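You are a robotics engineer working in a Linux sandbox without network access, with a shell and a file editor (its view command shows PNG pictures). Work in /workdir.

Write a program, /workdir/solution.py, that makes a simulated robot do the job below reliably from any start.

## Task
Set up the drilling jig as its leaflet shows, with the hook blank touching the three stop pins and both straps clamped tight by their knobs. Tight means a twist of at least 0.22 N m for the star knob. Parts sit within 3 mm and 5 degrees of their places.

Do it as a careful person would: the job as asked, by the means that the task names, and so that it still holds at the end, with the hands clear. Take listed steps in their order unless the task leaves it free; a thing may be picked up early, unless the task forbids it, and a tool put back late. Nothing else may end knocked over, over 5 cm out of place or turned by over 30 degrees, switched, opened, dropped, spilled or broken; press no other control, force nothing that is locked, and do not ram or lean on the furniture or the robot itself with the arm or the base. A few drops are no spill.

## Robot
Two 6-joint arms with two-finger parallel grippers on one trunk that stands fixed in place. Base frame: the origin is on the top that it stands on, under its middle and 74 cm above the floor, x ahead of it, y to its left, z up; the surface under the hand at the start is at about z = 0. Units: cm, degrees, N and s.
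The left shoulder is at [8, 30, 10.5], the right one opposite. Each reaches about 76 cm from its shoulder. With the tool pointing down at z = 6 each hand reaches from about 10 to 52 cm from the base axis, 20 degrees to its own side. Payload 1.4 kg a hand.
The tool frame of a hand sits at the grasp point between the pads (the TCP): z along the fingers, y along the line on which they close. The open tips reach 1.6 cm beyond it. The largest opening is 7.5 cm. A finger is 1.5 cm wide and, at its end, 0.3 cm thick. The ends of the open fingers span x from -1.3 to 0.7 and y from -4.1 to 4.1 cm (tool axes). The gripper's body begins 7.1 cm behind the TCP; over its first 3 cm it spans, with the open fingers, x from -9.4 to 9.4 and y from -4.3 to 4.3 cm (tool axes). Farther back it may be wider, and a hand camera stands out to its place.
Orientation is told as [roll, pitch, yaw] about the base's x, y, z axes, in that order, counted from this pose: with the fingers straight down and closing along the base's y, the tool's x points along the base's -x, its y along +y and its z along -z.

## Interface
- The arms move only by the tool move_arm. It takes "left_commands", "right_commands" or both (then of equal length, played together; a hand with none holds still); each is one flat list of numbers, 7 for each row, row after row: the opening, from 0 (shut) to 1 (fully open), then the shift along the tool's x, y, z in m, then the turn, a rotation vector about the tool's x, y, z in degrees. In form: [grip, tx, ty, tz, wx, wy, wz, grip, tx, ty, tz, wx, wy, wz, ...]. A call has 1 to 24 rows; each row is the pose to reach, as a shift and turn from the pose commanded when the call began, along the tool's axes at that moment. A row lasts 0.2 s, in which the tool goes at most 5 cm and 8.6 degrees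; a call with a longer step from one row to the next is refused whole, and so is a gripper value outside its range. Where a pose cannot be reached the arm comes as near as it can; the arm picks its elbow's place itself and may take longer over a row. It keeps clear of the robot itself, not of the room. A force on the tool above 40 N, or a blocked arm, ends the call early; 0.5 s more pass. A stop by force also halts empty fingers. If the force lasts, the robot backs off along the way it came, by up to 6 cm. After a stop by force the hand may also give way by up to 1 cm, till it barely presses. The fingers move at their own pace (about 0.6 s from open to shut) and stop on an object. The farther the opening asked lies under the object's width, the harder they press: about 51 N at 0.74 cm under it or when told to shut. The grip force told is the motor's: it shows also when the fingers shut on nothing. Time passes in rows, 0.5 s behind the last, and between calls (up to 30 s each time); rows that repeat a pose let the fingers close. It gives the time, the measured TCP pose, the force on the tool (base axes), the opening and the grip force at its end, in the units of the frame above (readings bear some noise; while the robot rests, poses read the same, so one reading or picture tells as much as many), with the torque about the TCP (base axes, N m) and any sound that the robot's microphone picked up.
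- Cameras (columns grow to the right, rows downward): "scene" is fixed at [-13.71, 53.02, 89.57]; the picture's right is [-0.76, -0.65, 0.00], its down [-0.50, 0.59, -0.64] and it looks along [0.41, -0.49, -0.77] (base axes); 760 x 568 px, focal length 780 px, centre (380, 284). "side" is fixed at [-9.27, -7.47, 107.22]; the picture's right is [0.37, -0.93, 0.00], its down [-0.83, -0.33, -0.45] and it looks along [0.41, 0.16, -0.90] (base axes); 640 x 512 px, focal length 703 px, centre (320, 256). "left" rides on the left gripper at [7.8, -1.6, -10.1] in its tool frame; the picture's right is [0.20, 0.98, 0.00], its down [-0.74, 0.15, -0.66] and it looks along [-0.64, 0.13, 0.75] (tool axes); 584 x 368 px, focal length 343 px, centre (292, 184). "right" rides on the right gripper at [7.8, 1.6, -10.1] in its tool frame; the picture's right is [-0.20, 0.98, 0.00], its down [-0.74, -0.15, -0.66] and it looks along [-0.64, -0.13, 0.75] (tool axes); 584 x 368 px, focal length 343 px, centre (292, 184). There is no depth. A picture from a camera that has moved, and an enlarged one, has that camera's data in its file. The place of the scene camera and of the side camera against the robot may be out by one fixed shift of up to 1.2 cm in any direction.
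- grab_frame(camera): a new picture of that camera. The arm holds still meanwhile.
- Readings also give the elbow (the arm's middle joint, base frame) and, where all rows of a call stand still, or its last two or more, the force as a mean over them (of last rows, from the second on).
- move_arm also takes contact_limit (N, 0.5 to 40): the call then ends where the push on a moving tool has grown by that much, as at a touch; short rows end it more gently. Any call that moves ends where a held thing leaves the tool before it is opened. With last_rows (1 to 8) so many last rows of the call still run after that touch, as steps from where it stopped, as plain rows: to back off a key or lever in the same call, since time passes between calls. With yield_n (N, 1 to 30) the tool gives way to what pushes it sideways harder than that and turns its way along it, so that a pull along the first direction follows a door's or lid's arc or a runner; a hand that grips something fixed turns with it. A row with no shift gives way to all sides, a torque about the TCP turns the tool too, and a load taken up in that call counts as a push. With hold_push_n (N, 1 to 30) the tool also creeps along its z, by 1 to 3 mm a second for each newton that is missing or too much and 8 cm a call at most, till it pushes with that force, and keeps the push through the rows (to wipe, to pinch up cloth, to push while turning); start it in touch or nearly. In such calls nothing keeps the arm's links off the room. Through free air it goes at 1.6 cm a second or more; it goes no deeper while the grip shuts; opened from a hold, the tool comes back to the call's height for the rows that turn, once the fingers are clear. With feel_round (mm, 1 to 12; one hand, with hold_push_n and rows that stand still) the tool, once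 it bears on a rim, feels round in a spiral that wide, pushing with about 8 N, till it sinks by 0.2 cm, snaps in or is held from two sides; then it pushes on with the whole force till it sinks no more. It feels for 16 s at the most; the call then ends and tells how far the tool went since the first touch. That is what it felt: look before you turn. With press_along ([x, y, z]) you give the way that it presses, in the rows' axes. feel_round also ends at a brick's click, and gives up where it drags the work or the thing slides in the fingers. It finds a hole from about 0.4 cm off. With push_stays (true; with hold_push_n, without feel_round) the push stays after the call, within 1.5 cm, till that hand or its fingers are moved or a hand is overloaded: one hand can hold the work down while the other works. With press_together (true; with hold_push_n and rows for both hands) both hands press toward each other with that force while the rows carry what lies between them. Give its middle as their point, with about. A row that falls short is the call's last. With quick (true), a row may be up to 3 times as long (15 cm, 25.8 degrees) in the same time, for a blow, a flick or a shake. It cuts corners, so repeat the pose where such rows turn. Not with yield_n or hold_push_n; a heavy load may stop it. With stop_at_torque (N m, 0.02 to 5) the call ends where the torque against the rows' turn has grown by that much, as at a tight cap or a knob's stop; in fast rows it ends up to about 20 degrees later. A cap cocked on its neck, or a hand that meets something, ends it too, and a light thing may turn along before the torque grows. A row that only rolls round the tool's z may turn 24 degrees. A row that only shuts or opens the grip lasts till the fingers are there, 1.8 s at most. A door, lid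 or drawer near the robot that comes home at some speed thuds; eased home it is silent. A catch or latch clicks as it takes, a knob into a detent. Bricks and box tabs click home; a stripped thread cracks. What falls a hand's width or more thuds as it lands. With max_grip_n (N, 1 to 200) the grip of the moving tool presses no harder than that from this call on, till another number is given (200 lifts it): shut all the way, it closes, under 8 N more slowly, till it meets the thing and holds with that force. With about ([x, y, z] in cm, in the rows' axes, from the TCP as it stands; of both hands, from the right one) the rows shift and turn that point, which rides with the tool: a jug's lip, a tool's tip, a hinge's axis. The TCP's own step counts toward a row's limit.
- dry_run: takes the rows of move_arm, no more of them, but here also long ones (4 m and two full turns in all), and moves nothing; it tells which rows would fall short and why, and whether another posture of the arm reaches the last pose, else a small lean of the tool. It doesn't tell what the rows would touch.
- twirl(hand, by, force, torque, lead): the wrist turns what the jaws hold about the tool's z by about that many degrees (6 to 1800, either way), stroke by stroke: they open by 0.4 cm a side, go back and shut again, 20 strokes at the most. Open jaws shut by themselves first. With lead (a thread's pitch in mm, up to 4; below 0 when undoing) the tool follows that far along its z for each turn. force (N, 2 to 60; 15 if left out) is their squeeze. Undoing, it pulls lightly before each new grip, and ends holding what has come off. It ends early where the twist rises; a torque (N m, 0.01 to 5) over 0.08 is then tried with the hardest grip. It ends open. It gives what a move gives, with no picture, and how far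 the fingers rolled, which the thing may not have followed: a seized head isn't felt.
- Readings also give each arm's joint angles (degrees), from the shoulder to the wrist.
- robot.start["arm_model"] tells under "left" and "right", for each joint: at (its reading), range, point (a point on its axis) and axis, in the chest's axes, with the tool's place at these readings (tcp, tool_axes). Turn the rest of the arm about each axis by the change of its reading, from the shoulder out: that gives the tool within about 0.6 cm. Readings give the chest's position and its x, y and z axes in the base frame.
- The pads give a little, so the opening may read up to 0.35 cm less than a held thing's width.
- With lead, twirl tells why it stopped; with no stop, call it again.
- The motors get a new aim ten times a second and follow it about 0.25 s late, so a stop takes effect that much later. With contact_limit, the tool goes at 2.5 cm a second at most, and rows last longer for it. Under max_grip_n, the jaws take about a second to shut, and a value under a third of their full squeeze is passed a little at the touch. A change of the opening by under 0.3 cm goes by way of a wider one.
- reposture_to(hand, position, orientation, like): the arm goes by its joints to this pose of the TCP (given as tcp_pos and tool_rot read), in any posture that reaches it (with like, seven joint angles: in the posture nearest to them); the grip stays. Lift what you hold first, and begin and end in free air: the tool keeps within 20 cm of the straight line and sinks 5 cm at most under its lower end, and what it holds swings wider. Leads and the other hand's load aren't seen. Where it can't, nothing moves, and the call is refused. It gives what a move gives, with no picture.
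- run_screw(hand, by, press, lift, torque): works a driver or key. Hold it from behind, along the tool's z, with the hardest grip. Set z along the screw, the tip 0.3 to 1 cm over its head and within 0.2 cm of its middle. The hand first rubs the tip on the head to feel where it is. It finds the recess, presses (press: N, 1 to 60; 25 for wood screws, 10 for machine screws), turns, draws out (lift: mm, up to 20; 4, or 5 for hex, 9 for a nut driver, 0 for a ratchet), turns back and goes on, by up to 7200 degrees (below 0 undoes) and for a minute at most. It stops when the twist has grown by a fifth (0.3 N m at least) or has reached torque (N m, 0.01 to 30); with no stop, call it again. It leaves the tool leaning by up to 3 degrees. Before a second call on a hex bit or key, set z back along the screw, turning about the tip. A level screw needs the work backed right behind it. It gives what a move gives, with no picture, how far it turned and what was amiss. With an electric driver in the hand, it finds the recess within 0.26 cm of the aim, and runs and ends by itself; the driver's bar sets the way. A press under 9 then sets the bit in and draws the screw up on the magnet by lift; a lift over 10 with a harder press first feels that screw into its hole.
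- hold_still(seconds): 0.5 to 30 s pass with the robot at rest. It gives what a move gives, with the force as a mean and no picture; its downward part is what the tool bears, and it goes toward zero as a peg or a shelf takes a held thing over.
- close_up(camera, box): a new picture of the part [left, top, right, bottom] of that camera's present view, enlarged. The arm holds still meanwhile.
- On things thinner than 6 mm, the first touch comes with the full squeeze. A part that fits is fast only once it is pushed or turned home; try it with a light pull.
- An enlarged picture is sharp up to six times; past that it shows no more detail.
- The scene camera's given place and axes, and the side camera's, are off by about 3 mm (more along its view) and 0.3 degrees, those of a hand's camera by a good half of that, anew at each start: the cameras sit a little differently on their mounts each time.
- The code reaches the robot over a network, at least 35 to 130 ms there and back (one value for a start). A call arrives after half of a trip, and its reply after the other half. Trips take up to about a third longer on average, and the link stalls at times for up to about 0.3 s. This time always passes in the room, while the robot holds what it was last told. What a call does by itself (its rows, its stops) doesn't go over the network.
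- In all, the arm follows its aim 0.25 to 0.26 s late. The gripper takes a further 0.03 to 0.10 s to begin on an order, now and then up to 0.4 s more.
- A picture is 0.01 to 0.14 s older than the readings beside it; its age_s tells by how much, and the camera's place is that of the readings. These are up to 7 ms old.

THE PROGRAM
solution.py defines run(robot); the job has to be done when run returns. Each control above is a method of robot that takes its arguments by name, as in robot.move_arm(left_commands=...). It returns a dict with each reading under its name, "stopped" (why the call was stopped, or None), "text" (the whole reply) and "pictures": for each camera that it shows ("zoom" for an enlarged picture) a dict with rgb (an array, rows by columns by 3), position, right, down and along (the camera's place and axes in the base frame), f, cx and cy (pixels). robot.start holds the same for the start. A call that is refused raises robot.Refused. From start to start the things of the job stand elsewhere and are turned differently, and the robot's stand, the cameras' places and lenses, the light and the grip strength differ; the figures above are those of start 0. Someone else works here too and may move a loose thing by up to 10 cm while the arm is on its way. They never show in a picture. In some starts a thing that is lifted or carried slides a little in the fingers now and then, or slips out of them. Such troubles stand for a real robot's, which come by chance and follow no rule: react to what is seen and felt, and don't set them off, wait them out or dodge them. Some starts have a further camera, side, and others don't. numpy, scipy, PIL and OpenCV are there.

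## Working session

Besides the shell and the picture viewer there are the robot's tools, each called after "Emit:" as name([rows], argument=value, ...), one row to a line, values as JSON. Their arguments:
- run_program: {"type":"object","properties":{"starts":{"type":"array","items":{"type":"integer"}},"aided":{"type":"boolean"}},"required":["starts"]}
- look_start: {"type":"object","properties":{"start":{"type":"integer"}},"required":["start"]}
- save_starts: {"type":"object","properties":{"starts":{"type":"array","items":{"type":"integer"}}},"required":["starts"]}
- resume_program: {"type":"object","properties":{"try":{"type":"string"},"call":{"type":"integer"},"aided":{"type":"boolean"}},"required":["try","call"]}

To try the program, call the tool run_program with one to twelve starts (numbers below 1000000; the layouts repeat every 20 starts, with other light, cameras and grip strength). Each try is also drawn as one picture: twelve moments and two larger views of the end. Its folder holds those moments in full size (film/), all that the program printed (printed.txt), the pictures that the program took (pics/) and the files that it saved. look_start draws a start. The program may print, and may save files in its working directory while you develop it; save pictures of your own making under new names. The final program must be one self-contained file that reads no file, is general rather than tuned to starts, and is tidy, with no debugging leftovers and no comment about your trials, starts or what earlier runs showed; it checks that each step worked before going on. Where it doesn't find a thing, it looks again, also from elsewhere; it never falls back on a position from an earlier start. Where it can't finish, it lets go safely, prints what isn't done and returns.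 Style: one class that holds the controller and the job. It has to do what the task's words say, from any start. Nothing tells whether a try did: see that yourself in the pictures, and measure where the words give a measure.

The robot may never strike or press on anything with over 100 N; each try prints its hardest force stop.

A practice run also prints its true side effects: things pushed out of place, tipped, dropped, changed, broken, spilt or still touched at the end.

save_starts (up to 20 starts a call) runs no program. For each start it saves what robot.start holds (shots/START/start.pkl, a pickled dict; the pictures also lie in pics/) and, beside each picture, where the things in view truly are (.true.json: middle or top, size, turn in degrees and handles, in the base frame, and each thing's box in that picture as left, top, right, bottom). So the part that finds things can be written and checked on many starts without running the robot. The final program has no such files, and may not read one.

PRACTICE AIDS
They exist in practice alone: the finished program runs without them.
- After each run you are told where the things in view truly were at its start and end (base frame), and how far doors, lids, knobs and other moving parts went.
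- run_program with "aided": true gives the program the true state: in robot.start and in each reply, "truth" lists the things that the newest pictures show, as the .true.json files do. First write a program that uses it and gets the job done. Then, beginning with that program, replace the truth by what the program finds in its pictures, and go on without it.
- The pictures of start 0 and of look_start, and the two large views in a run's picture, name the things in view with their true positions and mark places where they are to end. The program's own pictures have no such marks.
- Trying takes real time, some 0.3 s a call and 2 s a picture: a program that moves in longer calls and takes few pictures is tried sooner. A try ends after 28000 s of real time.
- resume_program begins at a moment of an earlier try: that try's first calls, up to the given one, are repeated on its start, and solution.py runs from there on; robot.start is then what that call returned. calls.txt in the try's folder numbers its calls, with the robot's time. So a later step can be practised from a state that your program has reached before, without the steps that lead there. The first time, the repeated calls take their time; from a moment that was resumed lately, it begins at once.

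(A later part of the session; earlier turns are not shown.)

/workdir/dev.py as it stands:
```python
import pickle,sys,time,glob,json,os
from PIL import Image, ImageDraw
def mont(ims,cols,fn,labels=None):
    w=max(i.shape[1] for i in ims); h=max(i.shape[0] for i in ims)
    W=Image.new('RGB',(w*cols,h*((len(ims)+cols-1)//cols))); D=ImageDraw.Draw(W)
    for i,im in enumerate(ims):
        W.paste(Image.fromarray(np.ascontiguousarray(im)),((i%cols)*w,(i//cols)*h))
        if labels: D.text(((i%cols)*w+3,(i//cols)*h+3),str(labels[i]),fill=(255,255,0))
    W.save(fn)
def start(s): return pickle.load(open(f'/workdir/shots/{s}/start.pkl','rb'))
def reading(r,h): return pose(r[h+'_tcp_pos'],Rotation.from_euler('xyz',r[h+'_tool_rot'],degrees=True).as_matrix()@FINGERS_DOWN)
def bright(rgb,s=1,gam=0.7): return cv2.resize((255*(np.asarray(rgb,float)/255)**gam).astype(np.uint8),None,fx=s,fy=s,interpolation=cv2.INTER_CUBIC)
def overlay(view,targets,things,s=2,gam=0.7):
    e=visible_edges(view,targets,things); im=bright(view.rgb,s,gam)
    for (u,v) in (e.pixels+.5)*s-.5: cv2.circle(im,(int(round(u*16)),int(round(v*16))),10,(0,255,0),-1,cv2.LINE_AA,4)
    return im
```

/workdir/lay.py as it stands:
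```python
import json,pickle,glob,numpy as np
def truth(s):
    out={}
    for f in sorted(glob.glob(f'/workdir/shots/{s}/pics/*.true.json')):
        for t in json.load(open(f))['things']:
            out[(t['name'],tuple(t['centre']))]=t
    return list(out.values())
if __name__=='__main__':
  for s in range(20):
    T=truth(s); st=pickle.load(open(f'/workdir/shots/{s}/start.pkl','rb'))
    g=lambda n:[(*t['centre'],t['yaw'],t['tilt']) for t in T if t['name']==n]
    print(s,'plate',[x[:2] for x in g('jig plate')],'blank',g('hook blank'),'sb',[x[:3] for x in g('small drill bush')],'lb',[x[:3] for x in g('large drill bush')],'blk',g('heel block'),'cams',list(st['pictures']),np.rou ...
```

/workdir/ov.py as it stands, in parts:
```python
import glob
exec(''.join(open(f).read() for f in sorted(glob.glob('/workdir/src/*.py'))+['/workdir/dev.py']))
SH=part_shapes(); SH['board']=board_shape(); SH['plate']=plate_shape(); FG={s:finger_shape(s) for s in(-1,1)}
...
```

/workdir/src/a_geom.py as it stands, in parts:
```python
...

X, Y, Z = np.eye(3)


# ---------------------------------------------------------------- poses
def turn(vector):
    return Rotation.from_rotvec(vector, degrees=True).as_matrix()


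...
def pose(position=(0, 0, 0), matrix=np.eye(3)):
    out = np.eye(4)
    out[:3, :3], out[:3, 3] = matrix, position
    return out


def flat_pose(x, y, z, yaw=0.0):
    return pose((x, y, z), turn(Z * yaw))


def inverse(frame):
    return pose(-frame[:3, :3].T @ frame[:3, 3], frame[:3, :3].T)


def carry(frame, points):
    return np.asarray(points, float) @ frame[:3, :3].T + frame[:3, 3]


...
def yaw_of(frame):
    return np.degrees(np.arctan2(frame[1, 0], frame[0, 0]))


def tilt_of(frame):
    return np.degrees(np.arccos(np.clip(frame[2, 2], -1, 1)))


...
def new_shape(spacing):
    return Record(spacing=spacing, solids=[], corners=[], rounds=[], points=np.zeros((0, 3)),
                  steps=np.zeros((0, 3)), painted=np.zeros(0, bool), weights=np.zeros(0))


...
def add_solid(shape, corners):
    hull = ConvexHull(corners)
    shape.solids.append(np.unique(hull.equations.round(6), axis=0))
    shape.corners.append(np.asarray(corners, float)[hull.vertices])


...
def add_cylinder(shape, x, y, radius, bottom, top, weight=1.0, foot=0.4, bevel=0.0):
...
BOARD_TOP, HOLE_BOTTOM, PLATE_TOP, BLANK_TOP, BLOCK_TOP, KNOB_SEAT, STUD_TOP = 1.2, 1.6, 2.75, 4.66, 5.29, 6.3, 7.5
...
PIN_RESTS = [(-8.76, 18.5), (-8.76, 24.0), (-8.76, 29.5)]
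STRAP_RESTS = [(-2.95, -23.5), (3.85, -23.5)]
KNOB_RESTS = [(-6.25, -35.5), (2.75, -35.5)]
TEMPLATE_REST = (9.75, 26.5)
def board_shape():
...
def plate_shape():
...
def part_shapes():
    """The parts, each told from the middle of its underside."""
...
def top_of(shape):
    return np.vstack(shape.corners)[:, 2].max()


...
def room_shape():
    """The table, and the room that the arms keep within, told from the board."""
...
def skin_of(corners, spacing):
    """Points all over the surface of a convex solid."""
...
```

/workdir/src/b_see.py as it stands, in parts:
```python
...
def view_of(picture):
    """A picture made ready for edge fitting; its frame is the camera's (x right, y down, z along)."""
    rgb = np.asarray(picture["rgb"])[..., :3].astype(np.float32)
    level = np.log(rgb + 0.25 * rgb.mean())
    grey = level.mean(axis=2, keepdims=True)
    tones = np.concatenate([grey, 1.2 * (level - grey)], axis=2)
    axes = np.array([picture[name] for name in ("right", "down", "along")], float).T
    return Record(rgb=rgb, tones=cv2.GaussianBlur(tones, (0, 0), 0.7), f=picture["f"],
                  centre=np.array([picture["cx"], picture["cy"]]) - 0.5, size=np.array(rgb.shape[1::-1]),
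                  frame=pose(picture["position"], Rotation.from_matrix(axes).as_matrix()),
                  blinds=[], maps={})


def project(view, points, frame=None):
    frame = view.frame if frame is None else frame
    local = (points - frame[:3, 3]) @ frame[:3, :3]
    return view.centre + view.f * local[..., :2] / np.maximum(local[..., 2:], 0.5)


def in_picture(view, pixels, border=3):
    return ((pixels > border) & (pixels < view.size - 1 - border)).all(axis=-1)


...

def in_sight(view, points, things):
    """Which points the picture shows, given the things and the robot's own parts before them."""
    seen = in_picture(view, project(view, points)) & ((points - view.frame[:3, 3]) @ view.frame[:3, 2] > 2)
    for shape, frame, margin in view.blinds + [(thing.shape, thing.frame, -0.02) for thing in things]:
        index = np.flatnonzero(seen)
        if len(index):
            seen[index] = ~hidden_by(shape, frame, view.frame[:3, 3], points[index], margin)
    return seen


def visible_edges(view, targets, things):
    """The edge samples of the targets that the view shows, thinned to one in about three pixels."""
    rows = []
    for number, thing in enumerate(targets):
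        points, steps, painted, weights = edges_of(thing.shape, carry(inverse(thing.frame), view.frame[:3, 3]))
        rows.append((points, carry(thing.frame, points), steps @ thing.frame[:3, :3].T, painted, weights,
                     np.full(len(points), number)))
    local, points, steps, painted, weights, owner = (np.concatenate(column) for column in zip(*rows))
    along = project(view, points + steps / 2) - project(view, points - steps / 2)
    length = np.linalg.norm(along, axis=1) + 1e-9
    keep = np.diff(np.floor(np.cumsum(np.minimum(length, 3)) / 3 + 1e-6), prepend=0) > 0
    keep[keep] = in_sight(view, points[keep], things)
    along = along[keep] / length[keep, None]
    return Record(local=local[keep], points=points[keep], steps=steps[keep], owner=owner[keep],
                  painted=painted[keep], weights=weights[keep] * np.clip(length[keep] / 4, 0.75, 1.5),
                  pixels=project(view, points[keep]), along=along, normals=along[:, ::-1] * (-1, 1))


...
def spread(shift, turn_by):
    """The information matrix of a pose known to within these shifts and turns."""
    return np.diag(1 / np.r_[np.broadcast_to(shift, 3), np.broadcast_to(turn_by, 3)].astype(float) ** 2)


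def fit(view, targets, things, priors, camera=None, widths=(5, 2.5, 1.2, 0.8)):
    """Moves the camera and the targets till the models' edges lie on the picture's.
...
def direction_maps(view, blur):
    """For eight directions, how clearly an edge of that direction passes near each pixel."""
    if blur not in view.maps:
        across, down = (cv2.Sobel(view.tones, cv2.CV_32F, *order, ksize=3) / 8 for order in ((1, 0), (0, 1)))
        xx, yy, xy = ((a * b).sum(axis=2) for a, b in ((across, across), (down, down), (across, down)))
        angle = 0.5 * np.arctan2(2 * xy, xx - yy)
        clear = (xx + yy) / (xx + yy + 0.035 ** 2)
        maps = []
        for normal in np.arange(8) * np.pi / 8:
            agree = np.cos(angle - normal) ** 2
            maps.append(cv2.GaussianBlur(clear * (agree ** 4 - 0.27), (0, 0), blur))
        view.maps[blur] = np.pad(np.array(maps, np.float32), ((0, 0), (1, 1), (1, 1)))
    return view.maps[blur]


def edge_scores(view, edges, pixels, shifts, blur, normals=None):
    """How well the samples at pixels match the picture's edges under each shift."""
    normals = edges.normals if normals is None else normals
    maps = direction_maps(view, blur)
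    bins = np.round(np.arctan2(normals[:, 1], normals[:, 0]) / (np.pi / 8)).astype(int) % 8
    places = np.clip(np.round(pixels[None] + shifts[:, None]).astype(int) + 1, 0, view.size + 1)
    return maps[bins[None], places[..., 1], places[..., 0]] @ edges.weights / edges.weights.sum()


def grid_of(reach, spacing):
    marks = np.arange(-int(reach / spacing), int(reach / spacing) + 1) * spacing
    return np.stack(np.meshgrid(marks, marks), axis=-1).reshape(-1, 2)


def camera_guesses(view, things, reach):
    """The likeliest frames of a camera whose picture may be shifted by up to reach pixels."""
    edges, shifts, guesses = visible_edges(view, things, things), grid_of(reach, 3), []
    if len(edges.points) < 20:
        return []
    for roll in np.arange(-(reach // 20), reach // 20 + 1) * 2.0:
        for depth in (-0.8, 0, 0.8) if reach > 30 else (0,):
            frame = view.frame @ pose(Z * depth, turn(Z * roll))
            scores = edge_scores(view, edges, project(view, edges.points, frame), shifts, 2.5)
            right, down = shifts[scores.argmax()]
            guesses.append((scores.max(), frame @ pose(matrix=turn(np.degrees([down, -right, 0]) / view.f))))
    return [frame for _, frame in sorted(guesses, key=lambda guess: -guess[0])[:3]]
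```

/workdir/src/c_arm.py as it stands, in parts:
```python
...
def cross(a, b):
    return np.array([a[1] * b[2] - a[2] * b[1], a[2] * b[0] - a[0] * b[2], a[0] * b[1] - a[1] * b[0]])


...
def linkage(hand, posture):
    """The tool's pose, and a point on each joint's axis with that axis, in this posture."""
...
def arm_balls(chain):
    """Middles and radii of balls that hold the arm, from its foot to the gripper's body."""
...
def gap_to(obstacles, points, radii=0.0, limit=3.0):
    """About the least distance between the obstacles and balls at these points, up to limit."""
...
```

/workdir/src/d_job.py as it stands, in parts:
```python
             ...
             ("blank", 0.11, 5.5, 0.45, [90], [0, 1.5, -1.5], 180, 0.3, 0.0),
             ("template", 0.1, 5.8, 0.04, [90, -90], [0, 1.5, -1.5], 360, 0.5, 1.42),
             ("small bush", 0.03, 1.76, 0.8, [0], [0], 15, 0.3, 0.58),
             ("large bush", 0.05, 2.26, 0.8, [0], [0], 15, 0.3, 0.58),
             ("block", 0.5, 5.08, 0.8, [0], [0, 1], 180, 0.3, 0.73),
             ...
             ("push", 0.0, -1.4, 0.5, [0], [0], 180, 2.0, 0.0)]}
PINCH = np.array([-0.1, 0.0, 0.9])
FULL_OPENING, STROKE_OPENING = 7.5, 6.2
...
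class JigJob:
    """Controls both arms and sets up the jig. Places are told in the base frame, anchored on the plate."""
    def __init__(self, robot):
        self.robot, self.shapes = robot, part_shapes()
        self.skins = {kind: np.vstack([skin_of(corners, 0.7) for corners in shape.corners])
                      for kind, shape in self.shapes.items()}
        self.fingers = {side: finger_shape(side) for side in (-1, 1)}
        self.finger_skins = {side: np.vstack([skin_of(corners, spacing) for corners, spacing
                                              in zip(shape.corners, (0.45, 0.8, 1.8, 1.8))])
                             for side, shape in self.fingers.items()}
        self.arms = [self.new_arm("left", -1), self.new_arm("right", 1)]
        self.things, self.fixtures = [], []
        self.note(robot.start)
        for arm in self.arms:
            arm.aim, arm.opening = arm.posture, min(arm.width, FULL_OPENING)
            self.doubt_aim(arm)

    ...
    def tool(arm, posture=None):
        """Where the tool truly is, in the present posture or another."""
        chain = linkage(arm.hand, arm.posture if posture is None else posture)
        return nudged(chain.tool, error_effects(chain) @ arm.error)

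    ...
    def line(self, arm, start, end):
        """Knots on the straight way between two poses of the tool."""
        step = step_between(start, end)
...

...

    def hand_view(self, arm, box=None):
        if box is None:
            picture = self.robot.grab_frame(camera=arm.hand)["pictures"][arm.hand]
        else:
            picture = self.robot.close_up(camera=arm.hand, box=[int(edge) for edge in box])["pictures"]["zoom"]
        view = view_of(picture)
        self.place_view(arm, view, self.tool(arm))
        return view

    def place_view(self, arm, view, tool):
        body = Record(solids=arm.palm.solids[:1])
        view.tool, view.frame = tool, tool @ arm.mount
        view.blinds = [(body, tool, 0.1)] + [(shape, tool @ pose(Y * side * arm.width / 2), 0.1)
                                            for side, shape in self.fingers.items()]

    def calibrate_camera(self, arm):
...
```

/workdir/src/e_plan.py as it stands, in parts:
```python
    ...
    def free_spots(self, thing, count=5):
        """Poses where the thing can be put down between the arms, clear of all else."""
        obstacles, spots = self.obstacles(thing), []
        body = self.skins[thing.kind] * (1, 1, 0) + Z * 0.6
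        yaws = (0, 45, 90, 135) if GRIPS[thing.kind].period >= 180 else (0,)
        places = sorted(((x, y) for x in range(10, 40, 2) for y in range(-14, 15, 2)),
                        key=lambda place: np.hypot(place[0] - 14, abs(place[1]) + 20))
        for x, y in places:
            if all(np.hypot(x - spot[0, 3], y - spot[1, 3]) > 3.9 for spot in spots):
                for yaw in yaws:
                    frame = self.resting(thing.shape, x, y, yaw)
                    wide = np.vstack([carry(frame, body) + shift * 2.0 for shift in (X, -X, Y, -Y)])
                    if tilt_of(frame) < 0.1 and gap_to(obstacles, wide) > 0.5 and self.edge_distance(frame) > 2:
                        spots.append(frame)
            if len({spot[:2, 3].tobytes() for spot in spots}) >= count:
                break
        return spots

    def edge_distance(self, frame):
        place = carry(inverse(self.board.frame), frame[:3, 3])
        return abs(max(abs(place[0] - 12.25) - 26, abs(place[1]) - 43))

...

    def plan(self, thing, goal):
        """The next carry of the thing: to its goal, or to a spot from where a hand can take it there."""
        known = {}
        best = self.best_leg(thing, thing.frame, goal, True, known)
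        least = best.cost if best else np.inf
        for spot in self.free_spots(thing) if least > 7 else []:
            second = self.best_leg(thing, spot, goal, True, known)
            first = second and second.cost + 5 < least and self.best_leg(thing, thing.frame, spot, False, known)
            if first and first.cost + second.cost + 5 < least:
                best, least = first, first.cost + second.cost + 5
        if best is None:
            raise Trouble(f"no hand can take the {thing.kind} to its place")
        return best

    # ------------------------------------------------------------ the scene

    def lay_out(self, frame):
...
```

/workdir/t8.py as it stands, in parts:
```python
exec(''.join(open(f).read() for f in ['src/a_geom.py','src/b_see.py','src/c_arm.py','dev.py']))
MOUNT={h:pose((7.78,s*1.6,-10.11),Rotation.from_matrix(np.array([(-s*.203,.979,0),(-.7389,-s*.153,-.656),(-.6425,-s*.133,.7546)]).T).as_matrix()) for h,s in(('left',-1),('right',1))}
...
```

```bash
cd /workdir && cp -r src old/src_009 && python3 - <<'E'
import re
p='src/b_see.py'; s=open(p).read()
s=s.replace('''                  blinds=[], maps={})''','''                  blinds=[], maps={}, mask=1.0)''')
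s=s.replace('''def in_sight(view, points, things):
    """Which points the picture shows, given the things and the robot's own parts before them."""
    seen = in_picture(view, project(view, points)) & ((points - view.frame[:3, 3]) @ view.frame[:3, 2] > 2)
    for shape, frame, margin in view.blinds + [(thing.shape, thing.frame, -0.02) for thing in things]:
''','''def in_sight(view, points, things, whole=False):
    """Which points the picture shows, given the things and (unless whole) its border and the robot's own parts."""
    seen = (whole | in_picture(view, project(view, points))) & ((points - view.frame[:3, 3]) @ view.frame[:3, 2] > 2)
    for shape, frame, margin in view.blinds * (not whole) + [(thing.shape, thing.frame, -0.02) for thing in things]:
''')
s=s.replace('''def visible_edges(view, targets, things):''','''def visible_edges(view, targets, things, whole=False):''')
s=s.replace('''keep[keep] = in_sight(view, points[keep], things)''','''keep[keep] = in_sight(view, points[keep], things, whole)''')
s=s.replace('''clear = (xx + yy) / (xx + yy + 0.035 ** 2)''','''clear = view.mask * (xx + yy) / (xx + yy + 0.035 ** 2)''')
a=s.index('def edge_scores'); b=s.index('def grid_of')
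s=s[:a]+'''def edge_scores(view, edges, pixels, blur, chosen=slice(None)):
    """How well the chosen samples match the picture's edges at each row of pixels."""
    maps, weights = direction_maps(view, blur), edges.weights[chosen]
    bins = np.round(np.arctan2(edges.normals[chosen, 1], edges.normals[chosen, 0]) / (np.pi / 8)).astype(int) % 8
    places = np.clip((pixels + 1.5).astype(int), 0, view.size + 1)
    return maps[bins[None], places[..., 1], places[..., 0]] @ weights / weights.sum()


'''+s[b:]
s=s.replace('''edge_scores(view, edges, project(view, edges.points, frame), shifts, 2.5)''','''edge_scores(view, edges, project(view, edges.points, frame) + shifts[:, None], 2.5)''')
s+='''

def scale_at(view, point):
    """Pixels to the centimetre near a point."""
    return view.f / np.linalg.norm(point - view.frame[:3, 3])


def place_scores(view, things, shifts, blur, count):
    """How well the picture shows the things under each shift, judged by about count samples of their edges."""
    edges = visible_edges(view, things, things, whole=True)
    if len(edges.points) < 6:
        return np.zeros(len(shifts))
    chosen = np.unique(np.linspace(0, len(edges.points) - 1, count).astype(int))
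    return edge_scores(view, edges, project(view, edges.points[chosen] + shifts[:, None]), blur, chosen)


def peaks_of(scores, places, apart, count):
    """The numbers of the best scores whose places lie apart."""
    found, scores = [], scores.copy()
    while len(found) < count and len(scores) and scores.max() > 0:
        found.append(scores.argmax())
        scores[np.linalg.norm(places - places[found[-1]], axis=1) < apart] = 0
    return found


def points_at(view, pixels, height):
    """Where the pixels' rays meet a level plane."""
    rays = np.c_[(pixels - view.centre) / view.f, np.ones(len(pixels))] @ view.frame[:3, :3].T
    return view.frame[:3, 3] + rays * (height - view.frame[2, 3]) / np.minimum(rays[:, 2:], -0.05)
'''
open(p,'w').write(s)

p='src/e_plan.py'; s=open(p).read()
a=s.index('    def edge_distance'); b=s.index('    def plan(')
s=s[:a]+s[b:]
a=s.index('\n    # ------------------------------------------------------------ the scene')
s=s[:a]
s=s.replace("frame = self.resting(thing.shape, x, y, yaw)","frame = self.resting(thing.shape, x, y, flat_pose(0, 0, 0, yaw))")
s=s.replace("if tilt_of(frame) < 0.1 and gap_to(obstacles, wide) > 0.5 and self.edge_distance(frame) > 2:",
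"if np.ptp(self.ground(wide)) == 0 and frame[2, 3] < 2 and gap_to(obstacles, wide) > 0.5:")
open(p,'w').write(s)
E
cat > src/e_scene.py <<'E'

    # ------------------------------------------------------------ the scene

    def lay_out(self, frame):
        """Sets down the board, the plate and the parts that have rests on the board."""
        self.board = Record(kind="board", shape=self.shapes["board"], frame=frame)
        self.plate = Record(kind="plate", shape=self.shapes["plate"], frame=frame)
        pole = new_shape(1)
        add_cylinder(pole, 0, 0, 6, 0, 90, 0)
        self.fixtures = [Record(shape=room_shape(), frame=frame), Record(shape=pole, frame=np.eye(4))]
        self.things = [self.board, self.plate]
        for kind, places, height, yaw in [("pin", PIN_RESTS, BOARD_TOP, 0), ("template", [TEMPLATE_REST], 2.2, 0),
                                          ("strap", STRAP_RESTS, 2.2, 90), ("knob", KNOB_RESTS, 2.0, 0)]:
            self.things += [self.new_part(kind, frame @ flat_pose(x, y, height, yaw)) for x, y in places]

    def new_part(self, kind, frame):
        return Record(kind=kind, shape=self.shapes[kind], frame=frame)

    def on_plate(self, x, y, z=PLATE_TOP):
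        return self.plate.frame @ flat_pose(x, y, z)

    def ground(self, points):
        """The height of the table, the board or the plate under each point."""
        x, y = carry(inverse(self.board.frame), points).T[:2]
        on_board, on_plate = (abs(x - 12.25) < 26) & (abs(y) < 43), (abs(x) < 10.25) & (abs(y) < 12)
        return np.where(on_plate, PLATE_TOP, on_board * BOARD_TOP)

    def resting(self, shape, x, y, lie):
        """How a part that is posed as lie on level ground rests at this place, maybe aslant across the board's edge."""
        place = carry(inverse(self.board.frame), (x, y, 0))[:2] - (12.25, 0)
        axis = np.argmax(np.abs(place) - (26, 43))
        beyond, outward = abs(place[axis]) - (26, 43)[axis], self.board.frame[:3, axis] * np.sign(place[axis])
        corners = carry(lie, np.vstack(shape.corners))
        extent = (corners[corners[:, 2] < 0.2] @ outward).max()
        if beyond <= 0 or beyond >= extent or extent < 1.5:
            return flat_pose(x, y, self.ground((x, y, 0))) @ lie
        slope = np.arcsin(min(BOARD_TOP / (beyond + extent), 0.5))
        return pose((x, y, BOARD_TOP - beyond * np.tan(slope)), turn(cross(Z, outward) * np.degrees(slope))) @ lie

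    # ------------------------------------------------------------ finding things

    def room_view(self, camera, picture=None):
        """A picture of one of the room's cameras, with what the robot hides in it."""
        view = view_of(picture or self.robot.grab_frame(camera=camera)["pictures"][camera])
        view.camera, body = camera, new_shape(1)
        add_cylinder(body, 0, 0, 3, 0, 80, 0)
        for arm in self.arms:
            balls, radii = arm_balls(linkage(arm.hand, arm.posture))
            for ends in ((0, 2), (3, 9), (10, 11), (12, 18), (19, 20), (21, 23)):
                add_solid(body, np.vstack([balls[end] + 0.9 * radii[end] * BALL for end in ends]))
            view.blinds += [(shape, self.tool(arm) @ frame, 0.3) for shape, frame in self.hand_solids(arm)]
        view.blinds.append((body, np.eye(4), 0.0))
        return view

    def register(self, view, shift=0.8):
        """Corrects the place of a room's camera by the things it shows. Returns how well they fit."""
        pivot, told = self.plate.frame, view.frame
        best = Record(total=0.0, frame=told)
        for frame in [told] + camera_guesses(view, self.things, 15):
            view.frame, blinds = frame, view.blinds
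            result = fit(view, self.things, self.things, {}, (frame @ inverse(told) @ pivot, pivot, spread(shift, 0.3)))
            view.blinds = blinds
            best = max(best, Record(total=result.total, frame=view.frame), key=lambda found: found.total)
        view.frame = best.frame
        return best.total

    def find_board(self, view):
        """Returns the frame of the board as this view shows it, and how well it fits."""
        shifts = np.c_[grid_of(28, 0.7), np.zeros(81 * 81)]
        shifts, found = shifts[abs(shifts[:, 0]) < 16], []
        blur = max(1.0, round(0.5 * scale_at(view, 34 * X), 1))
        for yaw in range(-20, 21, 2):
            self.lay_out(flat_pose(34, 0, 0, yaw))
            scores = place_scores(view, self.things, shifts, blur, 400)
            found += [(scores[index], flat_pose(*shifts[index] + 34 * X, yaw)) for index in peaks_of(scores, shifts, 2, 2)]
        best, told = Record(total=0.0, frame=None), view.frame
        for _, frame in sorted(found, key=lambda guess: -guess[0])[:3]:
            self.lay_out(frame)
            blinds = view.blinds
            result = fit(view, self.things, self.things, {}, (frame, frame, spread((3, 3, 0.3), (0.2, 0.2, 3))))
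            seen = frame @ inverse(result.pivot) @ frame
            view.frame, view.blinds = told, blinds
            if result.total > best.total:
                best = Record(total=result.total, frame=flat_pose(*seen[:2, 3], 0, yaw_of(seen)))
        return best

    def mask_known(self, view):
        """Blots out of the view what the known things and the robot account for."""
        width, height = view.size
        pixels = np.stack(np.meshgrid(np.arange(1, width, 3), np.arange(1, height, 3)), axis=-1)
        low, high = (points_at(view, pixels.reshape(-1, 2), z + 0.05) for z in (BOARD_TOP, PLATE_TOP))
        points = np.where(self.ground(high)[:, None] == PLATE_TOP, high, low)
        mask = in_sight(view, points, self.things).reshape(pixels.shape[:2]).astype(np.uint8)
        mask = cv2.resize(cv2.erode(mask, np.ones((2, 2))), (width, height), interpolation=cv2.INTER_NEAREST)
        edges = visible_edges(view, self.things, self.things)
        for point, step in zip(edges.points, edges.steps):
            a, b = np.round(project(view, np.array([point - step, point + step]))).astype(int).tolist()
            cv2.line(mask, a, b, 0, 3)
        view.mask, view.maps = mask.astype(np.float32), {}

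    def guesses(self, view, kind, lie, middle, reach, count):
        """The likeliest frames of a part that lies this way within reach of middle."""
        shape = self.shapes[kind]
        radius = np.linalg.norm(carry(lie.frame, np.vstack(shape.corners))[:, :2], axis=1).max()
        spacing = np.clip(0.14 * radius, 0.2, 0.6)
        spots = np.c_[grid_of(reach, spacing) + middle[:2], np.zeros((2 * int(reach / spacing) + 1) ** 2)]
        local = carry(inverse(self.board.frame), spots)
        spots = spots[(spots[:, 0] > 4) & (local[:, 0] < 34) & (local[:, 1] > -60) & (local[:, 1] < 55)]
        spots[:, 2] = self.ground(spots)
        pixels = project(view, spots + Z * lie.height)
        spots = spots[in_picture(view, pixels, -radius * scale_at(view, middle) / 2)]
        if not len(spots):
            return []
        blur = max(0.7, round(0.7 * spacing * np.median(view.f / np.linalg.norm(spots - view.frame[:3, 3], axis=1)), 1))
        yaws = np.linspace(0, lie.period, max(1, int(np.radians(lie.period) * radius / spacing / 1.6)), endpoint=False)
        tiles = np.unique(spots[:, :2] // (view.frame[2, 3] / 4), axis=0, return_inverse=True)[1].ravel()
        scores = np.zeros((len(yaws), len(spots)))
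        for tile in range(tiles.max() + 1):
            near = spots[tiles == tile]
            for row, yaw in enumerate(yaws):
                model = Record(shape=shape, frame=flat_pose(*near.mean(axis=0), yaw) @ lie.frame)
                scores[row, tiles == tile] = place_scores(view, [model], near - near.mean(axis=0), blur, 60)
        return [self.resting(shape, *spots[index, :2], flat_pose(0, 0, 0, yaws[scores[:, index].argmax()]) @ lie.frame)
                for index in peaks_of(scores.max(axis=0), spots, 1.2, count)]

    def enlarged(self, view, part):
        """A closer picture of the part by the same camera; the view itself, if that shows it large enough."""
        pixels = project(view, carry(part.frame, np.vstack(part.shape.corners)))
        scale = scale_at(view, part.frame[:3, 3])
        half = max(((np.ptp(pixels, axis=0) + 4 * scale) / view.size).max(), scale / 22, 1 / 6) * view.size / 2
        if half[0] > 0.35 * view.size[0]:
            return view
        middle = np.clip((pixels.min(axis=0) + pixels.max(axis=0)) / 2, half, view.size - half)
        box = [int(edge) for edge in (*middle - half, *middle + half)]
        close = view_of(self.robot.close_up(camera=view.camera, box=box)["pictures"]["zoom"])
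        close.frame, close.blinds = view.frame, view.blinds
        return close

    def confirm(self, view, part, widths):
        """Fits a part that may lie there. Returns the share of its edges that the view bears out."""
        things, aslant = self.things + [part], 0.5 < tilt_of(part.frame) % 90 < 89.5
        lying = spread(0.4, 4) if aslant else spread((0.5, 0.5, 0.06), (0.7, 0.7, 5))
        result = fit(view, [part], things, {0: (part.frame, lying)}, None, widths)
        whole = visible_edges(view, [part], [part], whole=True).weights.sum()
        return result.share[0] * min(1, result.amount[0] / (0.55 * whole + 1e-9))

    def find(self, view, kind, lies, middle, reach):
        """The part of this kind that the view shows best, with its support, or None."""
        self.mask_known(view)
        parts = [self.new_part(kind, frame) for lie in lies for frame in self.guesses(view, kind, lie, middle, reach, 6)]
        for part in parts:
            part.support = self.confirm(view, part, (3, 1.5, 0.8))
        parts = sorted(parts, key=lambda part: -part.support)[:3]
        for part in parts:
            part.support = self.confirm(self.enlarged(view, part), part, (5, 2.5, 1.2, 0.8))
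        return max(parts, key=lambda part: part.support, default=None)
E
python3 - <<'E'
p='/workdir/src/d_job.py'; s=open(p).read()
s=s.replace('''        self.robot, self.shapes = robot, part_shapes()
''','''        self.robot, self.shapes = robot, {"board": board_shape(), "plate": plate_shape(), **part_shapes()}
''')
s=s.replace('''        self.skins = {kind: np.vstack([skin_of(corners, 0.7) for corners in shape.corners])
                      for kind, shape in self.shapes.items()}''','''        self.skins = {kind: np.vstack([skin_of(corners, 0.7) for corners in self.shapes[kind].corners]) for kind in LIES}''')
s=s.replace('''    def place_view(self, arm, view, tool):
        body = Record(solids=arm.palm.solids[:1])
        view.tool, view.frame = tool, tool @ arm.mount
        view.blinds = [(body, tool, 0.1)] + [(shape, tool @ pose(Y * side * arm.width / 2), 0.1)
                                            for side, shape in self.fingers.items()]
''','''    def hand_solids(self, arm):
        """The gripper's body and its fingers, with their frames in the tool's."""
        return [(Record(solids=arm.palm.solids[:1]), np.eye(4))] + [(shape, pose(Y * side * arm.width / 2))
                                                                    for side, shape in self.fingers.items()]

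    def place_view(self, arm, view, tool):
        view.tool, view.frame = tool, tool @ arm.mount
        view.blinds = [(shape, tool @ frame, 0.1) for shape, frame in self.hand_solids(arm)]
''')
s=s.replace('''    def hand_view(self, arm, box=None):
        if box is None:
            picture = self.robot.grab_frame(camera=arm.hand)["pictures"][arm.hand]
        else:
            picture = self.robot.close_up(camera=arm.hand, box=[int(edge) for edge in box])["pictures"]["zoom"]
        view = view_of(picture)
''','''    def hand_view(self, arm):
        view = view_of(self.robot.grab_frame(camera=arm.hand)["pictures"][arm.hand])
        view.camera = arm.hand
''')
s=s.replace('''PINCH = np.array''','''# The ways a part can lie on level ground: its pose there, the height of its top and the turn after which it looks the same.
LIES = {kind: [Record(frame=pose(place, turn(Y * tilt)), height=height, period=period) for place, tilt, height, period in ways]
        for kind, ways in {
            "pin": [((0, 0, 0), 0, 4.5, 1), ((-2.25, 0, 0.5), 90, 1.0, 180)],
            "blank": [((0, 0, 0), 0, 1.87, 180)],
            "template": [((0, 0, 0), 0, 0.56, 360)],
            "small bush": [((0, 0, 0), 0, 1.9, 1), ((-1.2, 0, 0.88), 90, 1.76, 360), ((0, 0, 1.9), 180, 1.9, 1)],
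            "large bush": [((0, 0, 0), 0, 1.9, 1), ((-1.2, 0, 1.13), 90, 2.26, 360), ((0, 0, 1.9), 180, 1.9, 1)],
            "block": [((0, 0, 0), 0, 2.51, 180)],
            "strap": [((0, 0, 0), 0, 1.0, 180)],
            "knob": [((0, 0, 0), 0, 2.4, 60), ((0, 0, 2.4), 180, 2.4, 60)]}.items()}
PINCH = np.array''')
open(p,'w').write(s)
p='/workdir/src/a_geom.py'; s=open(p).read()
s=s.replace('''X, Y, Z = np.eye(3)
''','''X, Y, Z = np.eye(3)
BALL = np.vstack([np.eye(3), -np.eye(3), np.array(np.meshgrid(*[(-0.58, 0.58)] * 3)).reshape(3, -1).T])
''')
open(p,'w').write(s)
E
cat > t13.py <<'E'
import glob
exec(''.join(open(f).read() for f in sorted(glob.glob('/workdir/src/*.py'))+['/workdir/dev.py']))
from lay import truth
class R: pass
NAMES={'blank':'hook blank','small bush':'small drill bush','large bush':'large drill bush','block':'heel block'}
for k in map(int,sys.argv[1:]):
    r=R(); r.start=start(k); j=JigJob(r); T=truth(k); j.enlarged=lambda v,p:v
    b=[t for t in T if 'template' in t['name']][0]['centre']; tb=np.array([b[0]-9.75,b[1]-26.5])
    for cam in('scene','side'):
        t0=time.process_time(); v=j.room_view(cam,r.start['pictures'][cam]); f=j.find_board(v)
        j.lay_out(flat_pose(*tb,0)); reg=j.register(v)
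        out='%2d %5s board %.2f d(%.1f %.1f) y%.1f reg %.2f %.1fs |'%(k,cam,f.total,*(f.frame[:2,3]-tb),yaw_of(f.frame),reg,time.process_time()-t0); t0=time.process_time()
        for kind in('block','block','blank','large bush','small bush'):
            p=j.find(v,kind,LIES[kind][:1],j.plate.frame[:3,3],62)
            d=min(np.linalg.norm(np.array(t['centre'][:2])-carry(p.frame,Z*top_of(p.shape)/2)[:2]) for t in T if t['name']==NAMES[kind])
            out+=' %s %.2f %.1f%s'%(kind[:3],p.support,d,'!' if d>.6 else ' ')
            if d<.6: j.things.append(p)
        print(out,'%.1fs'%(time.process_time()-t0),flush=True)
E
export OMP_NUM_THREADS=1 OPENBLAS_NUM_THREADS=1; (python3 t13.py 0 1 2 3 4 5 6 7 8 9 > tmp/o1 2>&1 & python3 t13.py 10 11 12 13 14 15 16 17 18 19 > tmp/o2 2>&1; wait); cat tmp/o1 tmp/o2 | tail -45
```

```text
 0 scene board 0.67 d(0.5 0.3) y-0.0 reg 0.67 4.6s | blo 0.80 0.0  blo 0.80 0.0  bla 0.92 0.0  lar 0.88 0.0  sma 0.78 0.0  11.9s
 0  side board 0.75 d(0.7 -0.4) y-0.1 reg 0.75 4.4s | blo 0.86 0.0  blo 0.32 69.5! bla 0.71 0.0  lar 0.60 31.7! sma 0.86 0.0  10.0s
 1 scene board 0.72 d(-1.2 -0.6) y-0.1 reg 0.73 4.2s | blo 0.75 0.1  blo 0.83 0.1  bla 0.92 0.0  lar 0.85 0.0  sma 0.77 0.0  11.9s
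 1  side board 0.76 d(-0.6 -0.0) y-0.1 reg 0.76 4.2s | blo 0.87 0.0  blo 0.84 0.1  bla 0.85 0.0  lar 0.84 0.0  sma 0.82 0.1  11.7s
 2 scene board 0.71 d(0.5 -0.3) y-0.2 reg 0.71 4.5s | blo 0.52 3.9! blo 0.52 3.9! bla 0.91 0.0  lar 0.87 0.0  sma 0.71 0.0  12.9s
 2  side board 0.75 d(0.7 0.1) y-0.1 reg 0.75 4.2s | blo 0.83 0.0  blo 0.29 50.1! bla 0.90 0.1  lar 0.92 0.0  sma 0.76 0.1  11.3s
 3 scene board 0.72 d(0.2 -1.0) y0.2 reg 0.72 4.3s | blo 0.78 0.1  blo 0.18 27.9! bla 0.90 0.0  lar 0.74 39.3! sma 0.78 0.1  12.2s
 3  side board 0.71 d(0.9 -0.3) y-0.2 reg 0.72 4.0s | blo 0.87 0.1  blo 0.82 0.1  bla 0.75 0.1  lar 0.88 0.1  sma 0.73 0.1  11.1s
 4 scene board 0.70 d(-0.3 0.3) y-0.0 reg 0.70 4.6s | blo 0.80 0.1  blo 0.75 0.1  bla 0.92 0.0  lar 0.80 0.1  sma 0.36 35.8! 12.7s
 4  side board 0.66 d(-0.5 0.2) y-0.1 reg 0.66 3.8s | blo 0.40 28.4! blo 0.40 28.4! bla 0.93 0.2  lar 0.53 25.9! sma 0.72 44.5! 11.4s
 5 scene board 0.70 d(-0.0 0.6) y-0.0 reg 0.70 4.5s | blo 0.18 19.6! blo 0.18 19.6! bla 0.92 0.0  lar 0.70 24.6! sma 0.91 0.0  11.7s
 5  side board 0.73 d(-0.3 0.7) y-0.0 reg 0.73 3.6s | blo 0.83 0.0  blo 0.32 23.0! bla 0.61 27.6! lar 0.87 0.1  sma 0.57 35.2! 10.4s
 6 scene board 0.64 d(-0.1 0.7) y-0.0 reg 0.64 4.1s | blo 0.80 0.1  blo 0.19 50.0! bla 0.90 0.0  lar 0.91 0.1  sma 0.72 0.1  11.3s
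 6  side board 0.75 d(-0.8 0.4) y-0.1 reg 0.76 3.9s | blo 0.28 51.0! blo 0.28 51.0! bla 0.91 0.0  lar 0.95 0.1  sma 0.71 0.1  9.8s
 7 scene board 0.67 d(-0.8 0.4) y-0.1 reg 0.67 4.6s | blo 0.28 54.1! blo 0.28 54.1! bla 0.83 0.0  lar 0.88 0.0  sma 0.80 0.1  12.0s
 7  side board 0.78 d(-0.4 0.7) y-0.2 reg 0.78 4.0s | blo 0.87 0.1  blo 0.32 51.9! bla 0.85 0.1  lar 0.88 0.1  sma 0.81 0.1  10.9s
 8 scene board 0.70 d(0.1 1.1) y0.0 reg 0.70 4.1s | blo 0.68 0.1  blo 0.69 0.2  bla 0.93 0.0  lar 0.81 0.1  sma 0.56 38.7! 12.2s
 8  side board 0.81 d(0.8 -0.1) y-0.1 reg 0.81 4.1s | blo 0.84 0.1  blo 0.43 60.1! bla 0.88 0.1  lar 0.87 0.1  sma 0.68 25.8! 11.6s
 9 scene board 0.75 d(-0.8 -1.0) y0.1 reg 0.76 4.3s | blo 0.80 0.0  blo 0.77 0.0  bla 0.89 0.0  lar 0.87 1.3! sma 0.76 0.0  12.0s
 9  side board 0.70 d(-0.3 -0.4) y0.2 reg 0.71 4.3s | blo 0.78 0.1  blo 0.72 0.0  bla 0.83 0.1  lar 0.72 0.0  sma 0.75 0.1  10.4s
10 scene board 0.66 d(-1.1 -0.8) y-0.1 reg 0.66 4.4s | blo 0.77 0.1  blo 0.76 0.1  bla 0.83 0.0  lar 0.87 1.2! sma 0.73 30.1! 11.5s
10  side board 0.76 d(-0.8 -0.7) y-0.2 reg 0.77 4.2s | blo 0.84 0.1  blo 0.84 0.1  bla 0.97 0.0  lar 0.96 0.5  sma 0.69 0.1  10.6s
11 scene board 0.65 d(0.4 -1.4) y-0.0 reg 0.67 4.0s | blo 0.78 0.1  blo 0.36 29.6! bla 0.89 0.1  lar 0.95 0.0  sma 0.70 24.6! 11.7s
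11  side board 0.81 d(-0.0 -1.0) y0.0 reg 0.81 3.9s | blo 0.36 63.3! blo 0.36 63.3! bla 0.86 0.1  lar 0.88 0.1  sma 0.76 0.2  11.0s
12 scene board 0.64 d(-0.8 -0.7) y-0.0 reg 0.65 5.1s | blo 0.81 0.0  blo 0.81 0.0  bla 0.81 0.0  lar 0.51 30.6! sma 0.80 0.0  12.1s
12  side board 0.80 d(0.0 -0.7) y-0.0 reg 0.80 4.3s | blo 0.86 0.1  blo 0.31 74.1! bla 0.90 0.0  lar 0.62 0.2  sma 0.55 13.8! 10.1s
13 scene board 0.74 d(-0.3 0.7) y0.0 reg 0.74 4.4s | blo 0.77 0.1  blo 0.59 2.0! bla 0.94 0.0  lar 0.78 0.0  sma 0.73 1.5! 12.4s
13  side board 0.78 d(0.2 0.7) y0.1 reg 0.79 4.4s | blo 0.87 0.0  blo 0.83 0.1  bla 0.81 0.1  lar 0.95 0.1  sma 0.52 34.1! 11.4s
14 scene board 0.67 d(-0.4 -0.7) y0.1 reg 0.67 4.1s | blo 0.35 60.6! blo 0.35 60.6! bla 0.91 0.0  lar 0.81 0.1  sma 0.78 27.6! 12.6s
14  side board 0.86 d(-0.8 -0.1) y0.1 reg 0.86 4.3s | blo 0.86 0.1  blo 0.28 70.6! bla 0.96 0.0  lar 0.89 0.1  sma 0.81 0.1  10.6s
15 scene board 0.72 d(0.1 1.2) y-0.0 reg 0.72 4.3s | blo 0.75 0.0  blo 0.75 0.0  bla 0.94 0.0  lar 0.81 0.1  sma 0.82 1.2! 12.1s
15  side board 0.76 d(0.1 0.3) y-0.0 reg 0.76 4.2s | blo 0.33 40.1! blo 0.33 40.1! bla 0.87 0.1  lar 0.97 0.0  sma 0.73 14.9! 10.4s
16 scene board 0.72 d(0.0 -0.4) y0.0 reg 0.72 3.8s | blo 0.78 0.0  blo 0.33 19.3! bla 0.94 0.0  lar 0.80 0.0  sma 0.79 0.1  11.2s
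16  side board 0.81 d(0.2 -0.2) y0.4 reg 0.81 4.3s | blo 0.31 55.4! blo 0.31 55.4! bla 0.87 0.1  lar 0.90 0.0  sma 0.89 0.0  10.6s
17 scene board 0.80 d(0.2 -0.1) y-0.1 reg 0.80 4.3s | blo 0.84 0.1  blo 0.36 53.8! bla 0.91 0.0  lar 0.94 0.1  sma 0.86 0.1  12.3s
17  side board 0.80 d(0.5 -0.4) y-0.0 reg 0.80 4.2s | blo 0.89 0.1  blo 0.82 0.1  bla 0.78 0.0  lar 0.91 0.1  sma 0.78 0.2  10.6s
18 scene board 0.70 d(-0.7 0.5) y-0.0 reg 0.71 4.3s | blo 0.82 0.0  blo 0.29 46.8! bla 0.93 0.0  lar 0.82 0.0  sma 0.89 0.0  12.0s
18  side board 0.79 d(-0.5 1.3) y-0.1 reg 0.80 4.2s | blo 0.90 0.0  blo 0.89 0.0  bla 0.87 0.1  lar 0.90 0.1  sma 0.89 0.1  10.8s
19 scene board 0.69 d(-0.5 -0.0) y-0.0 reg 0.69 5.1s | blo 0.84 0.0  blo 0.81 0.1  bla 0.90 0.0  lar 0.87 0.0  sma 0.87 0.0  12.7s
19  side board 0.77 d(-0.0 0.1) y0.1 reg 0.76 4.5s | blo 0.86 0.0  blo 0.32 42.5! bla 0.87 0.0  lar 0.64 15.4! sma 0.78 0.1  10.9s
```

```bash
cd /workdir && cat ovz.py && python3 ovz.py 009_start1 70 30 31 35 40 45 55
```

```text
# zoomed overlays round the held part: ovz.py RUN half n1 n2 ...
import sys
src=open('/workdir/ov.py').read(); exec(src[:src.index("if __name__")])
run=sys.argv[1]; half=int(sys.argv[2]); L=pickle.load(open(f'/workdir/runs/{run}/log.pkl','rb')); ims=[]; lab=[]
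N=[int(a) for a in sys.argv[3:] if a.isdigit()]; sc=max(1,int(190/half))
for n in N:
    e=[e for e in L if e['pic']==n][-1]; v,T=load(run,e)
    H=[t for t,x in zip(T,e['things']) if x[2]]; p=H[0].frame[:3,3] if H else carry(e['tool'],(0,0,2))
    c=np.clip(project(v,p[None])[0].astype(int),half,v.size-half)
    for im in (bright(v.rgb,sc),overlay(v,T,T,sc)):
        ims.append(im[(c[1]-half)*sc:(c[1]+half)*sc,(c[0]-half)*sc:(c[0]+half)*sc]); lab.append(n)
mont(ims,4,'/workdir/tmp/a.png',lab)
```

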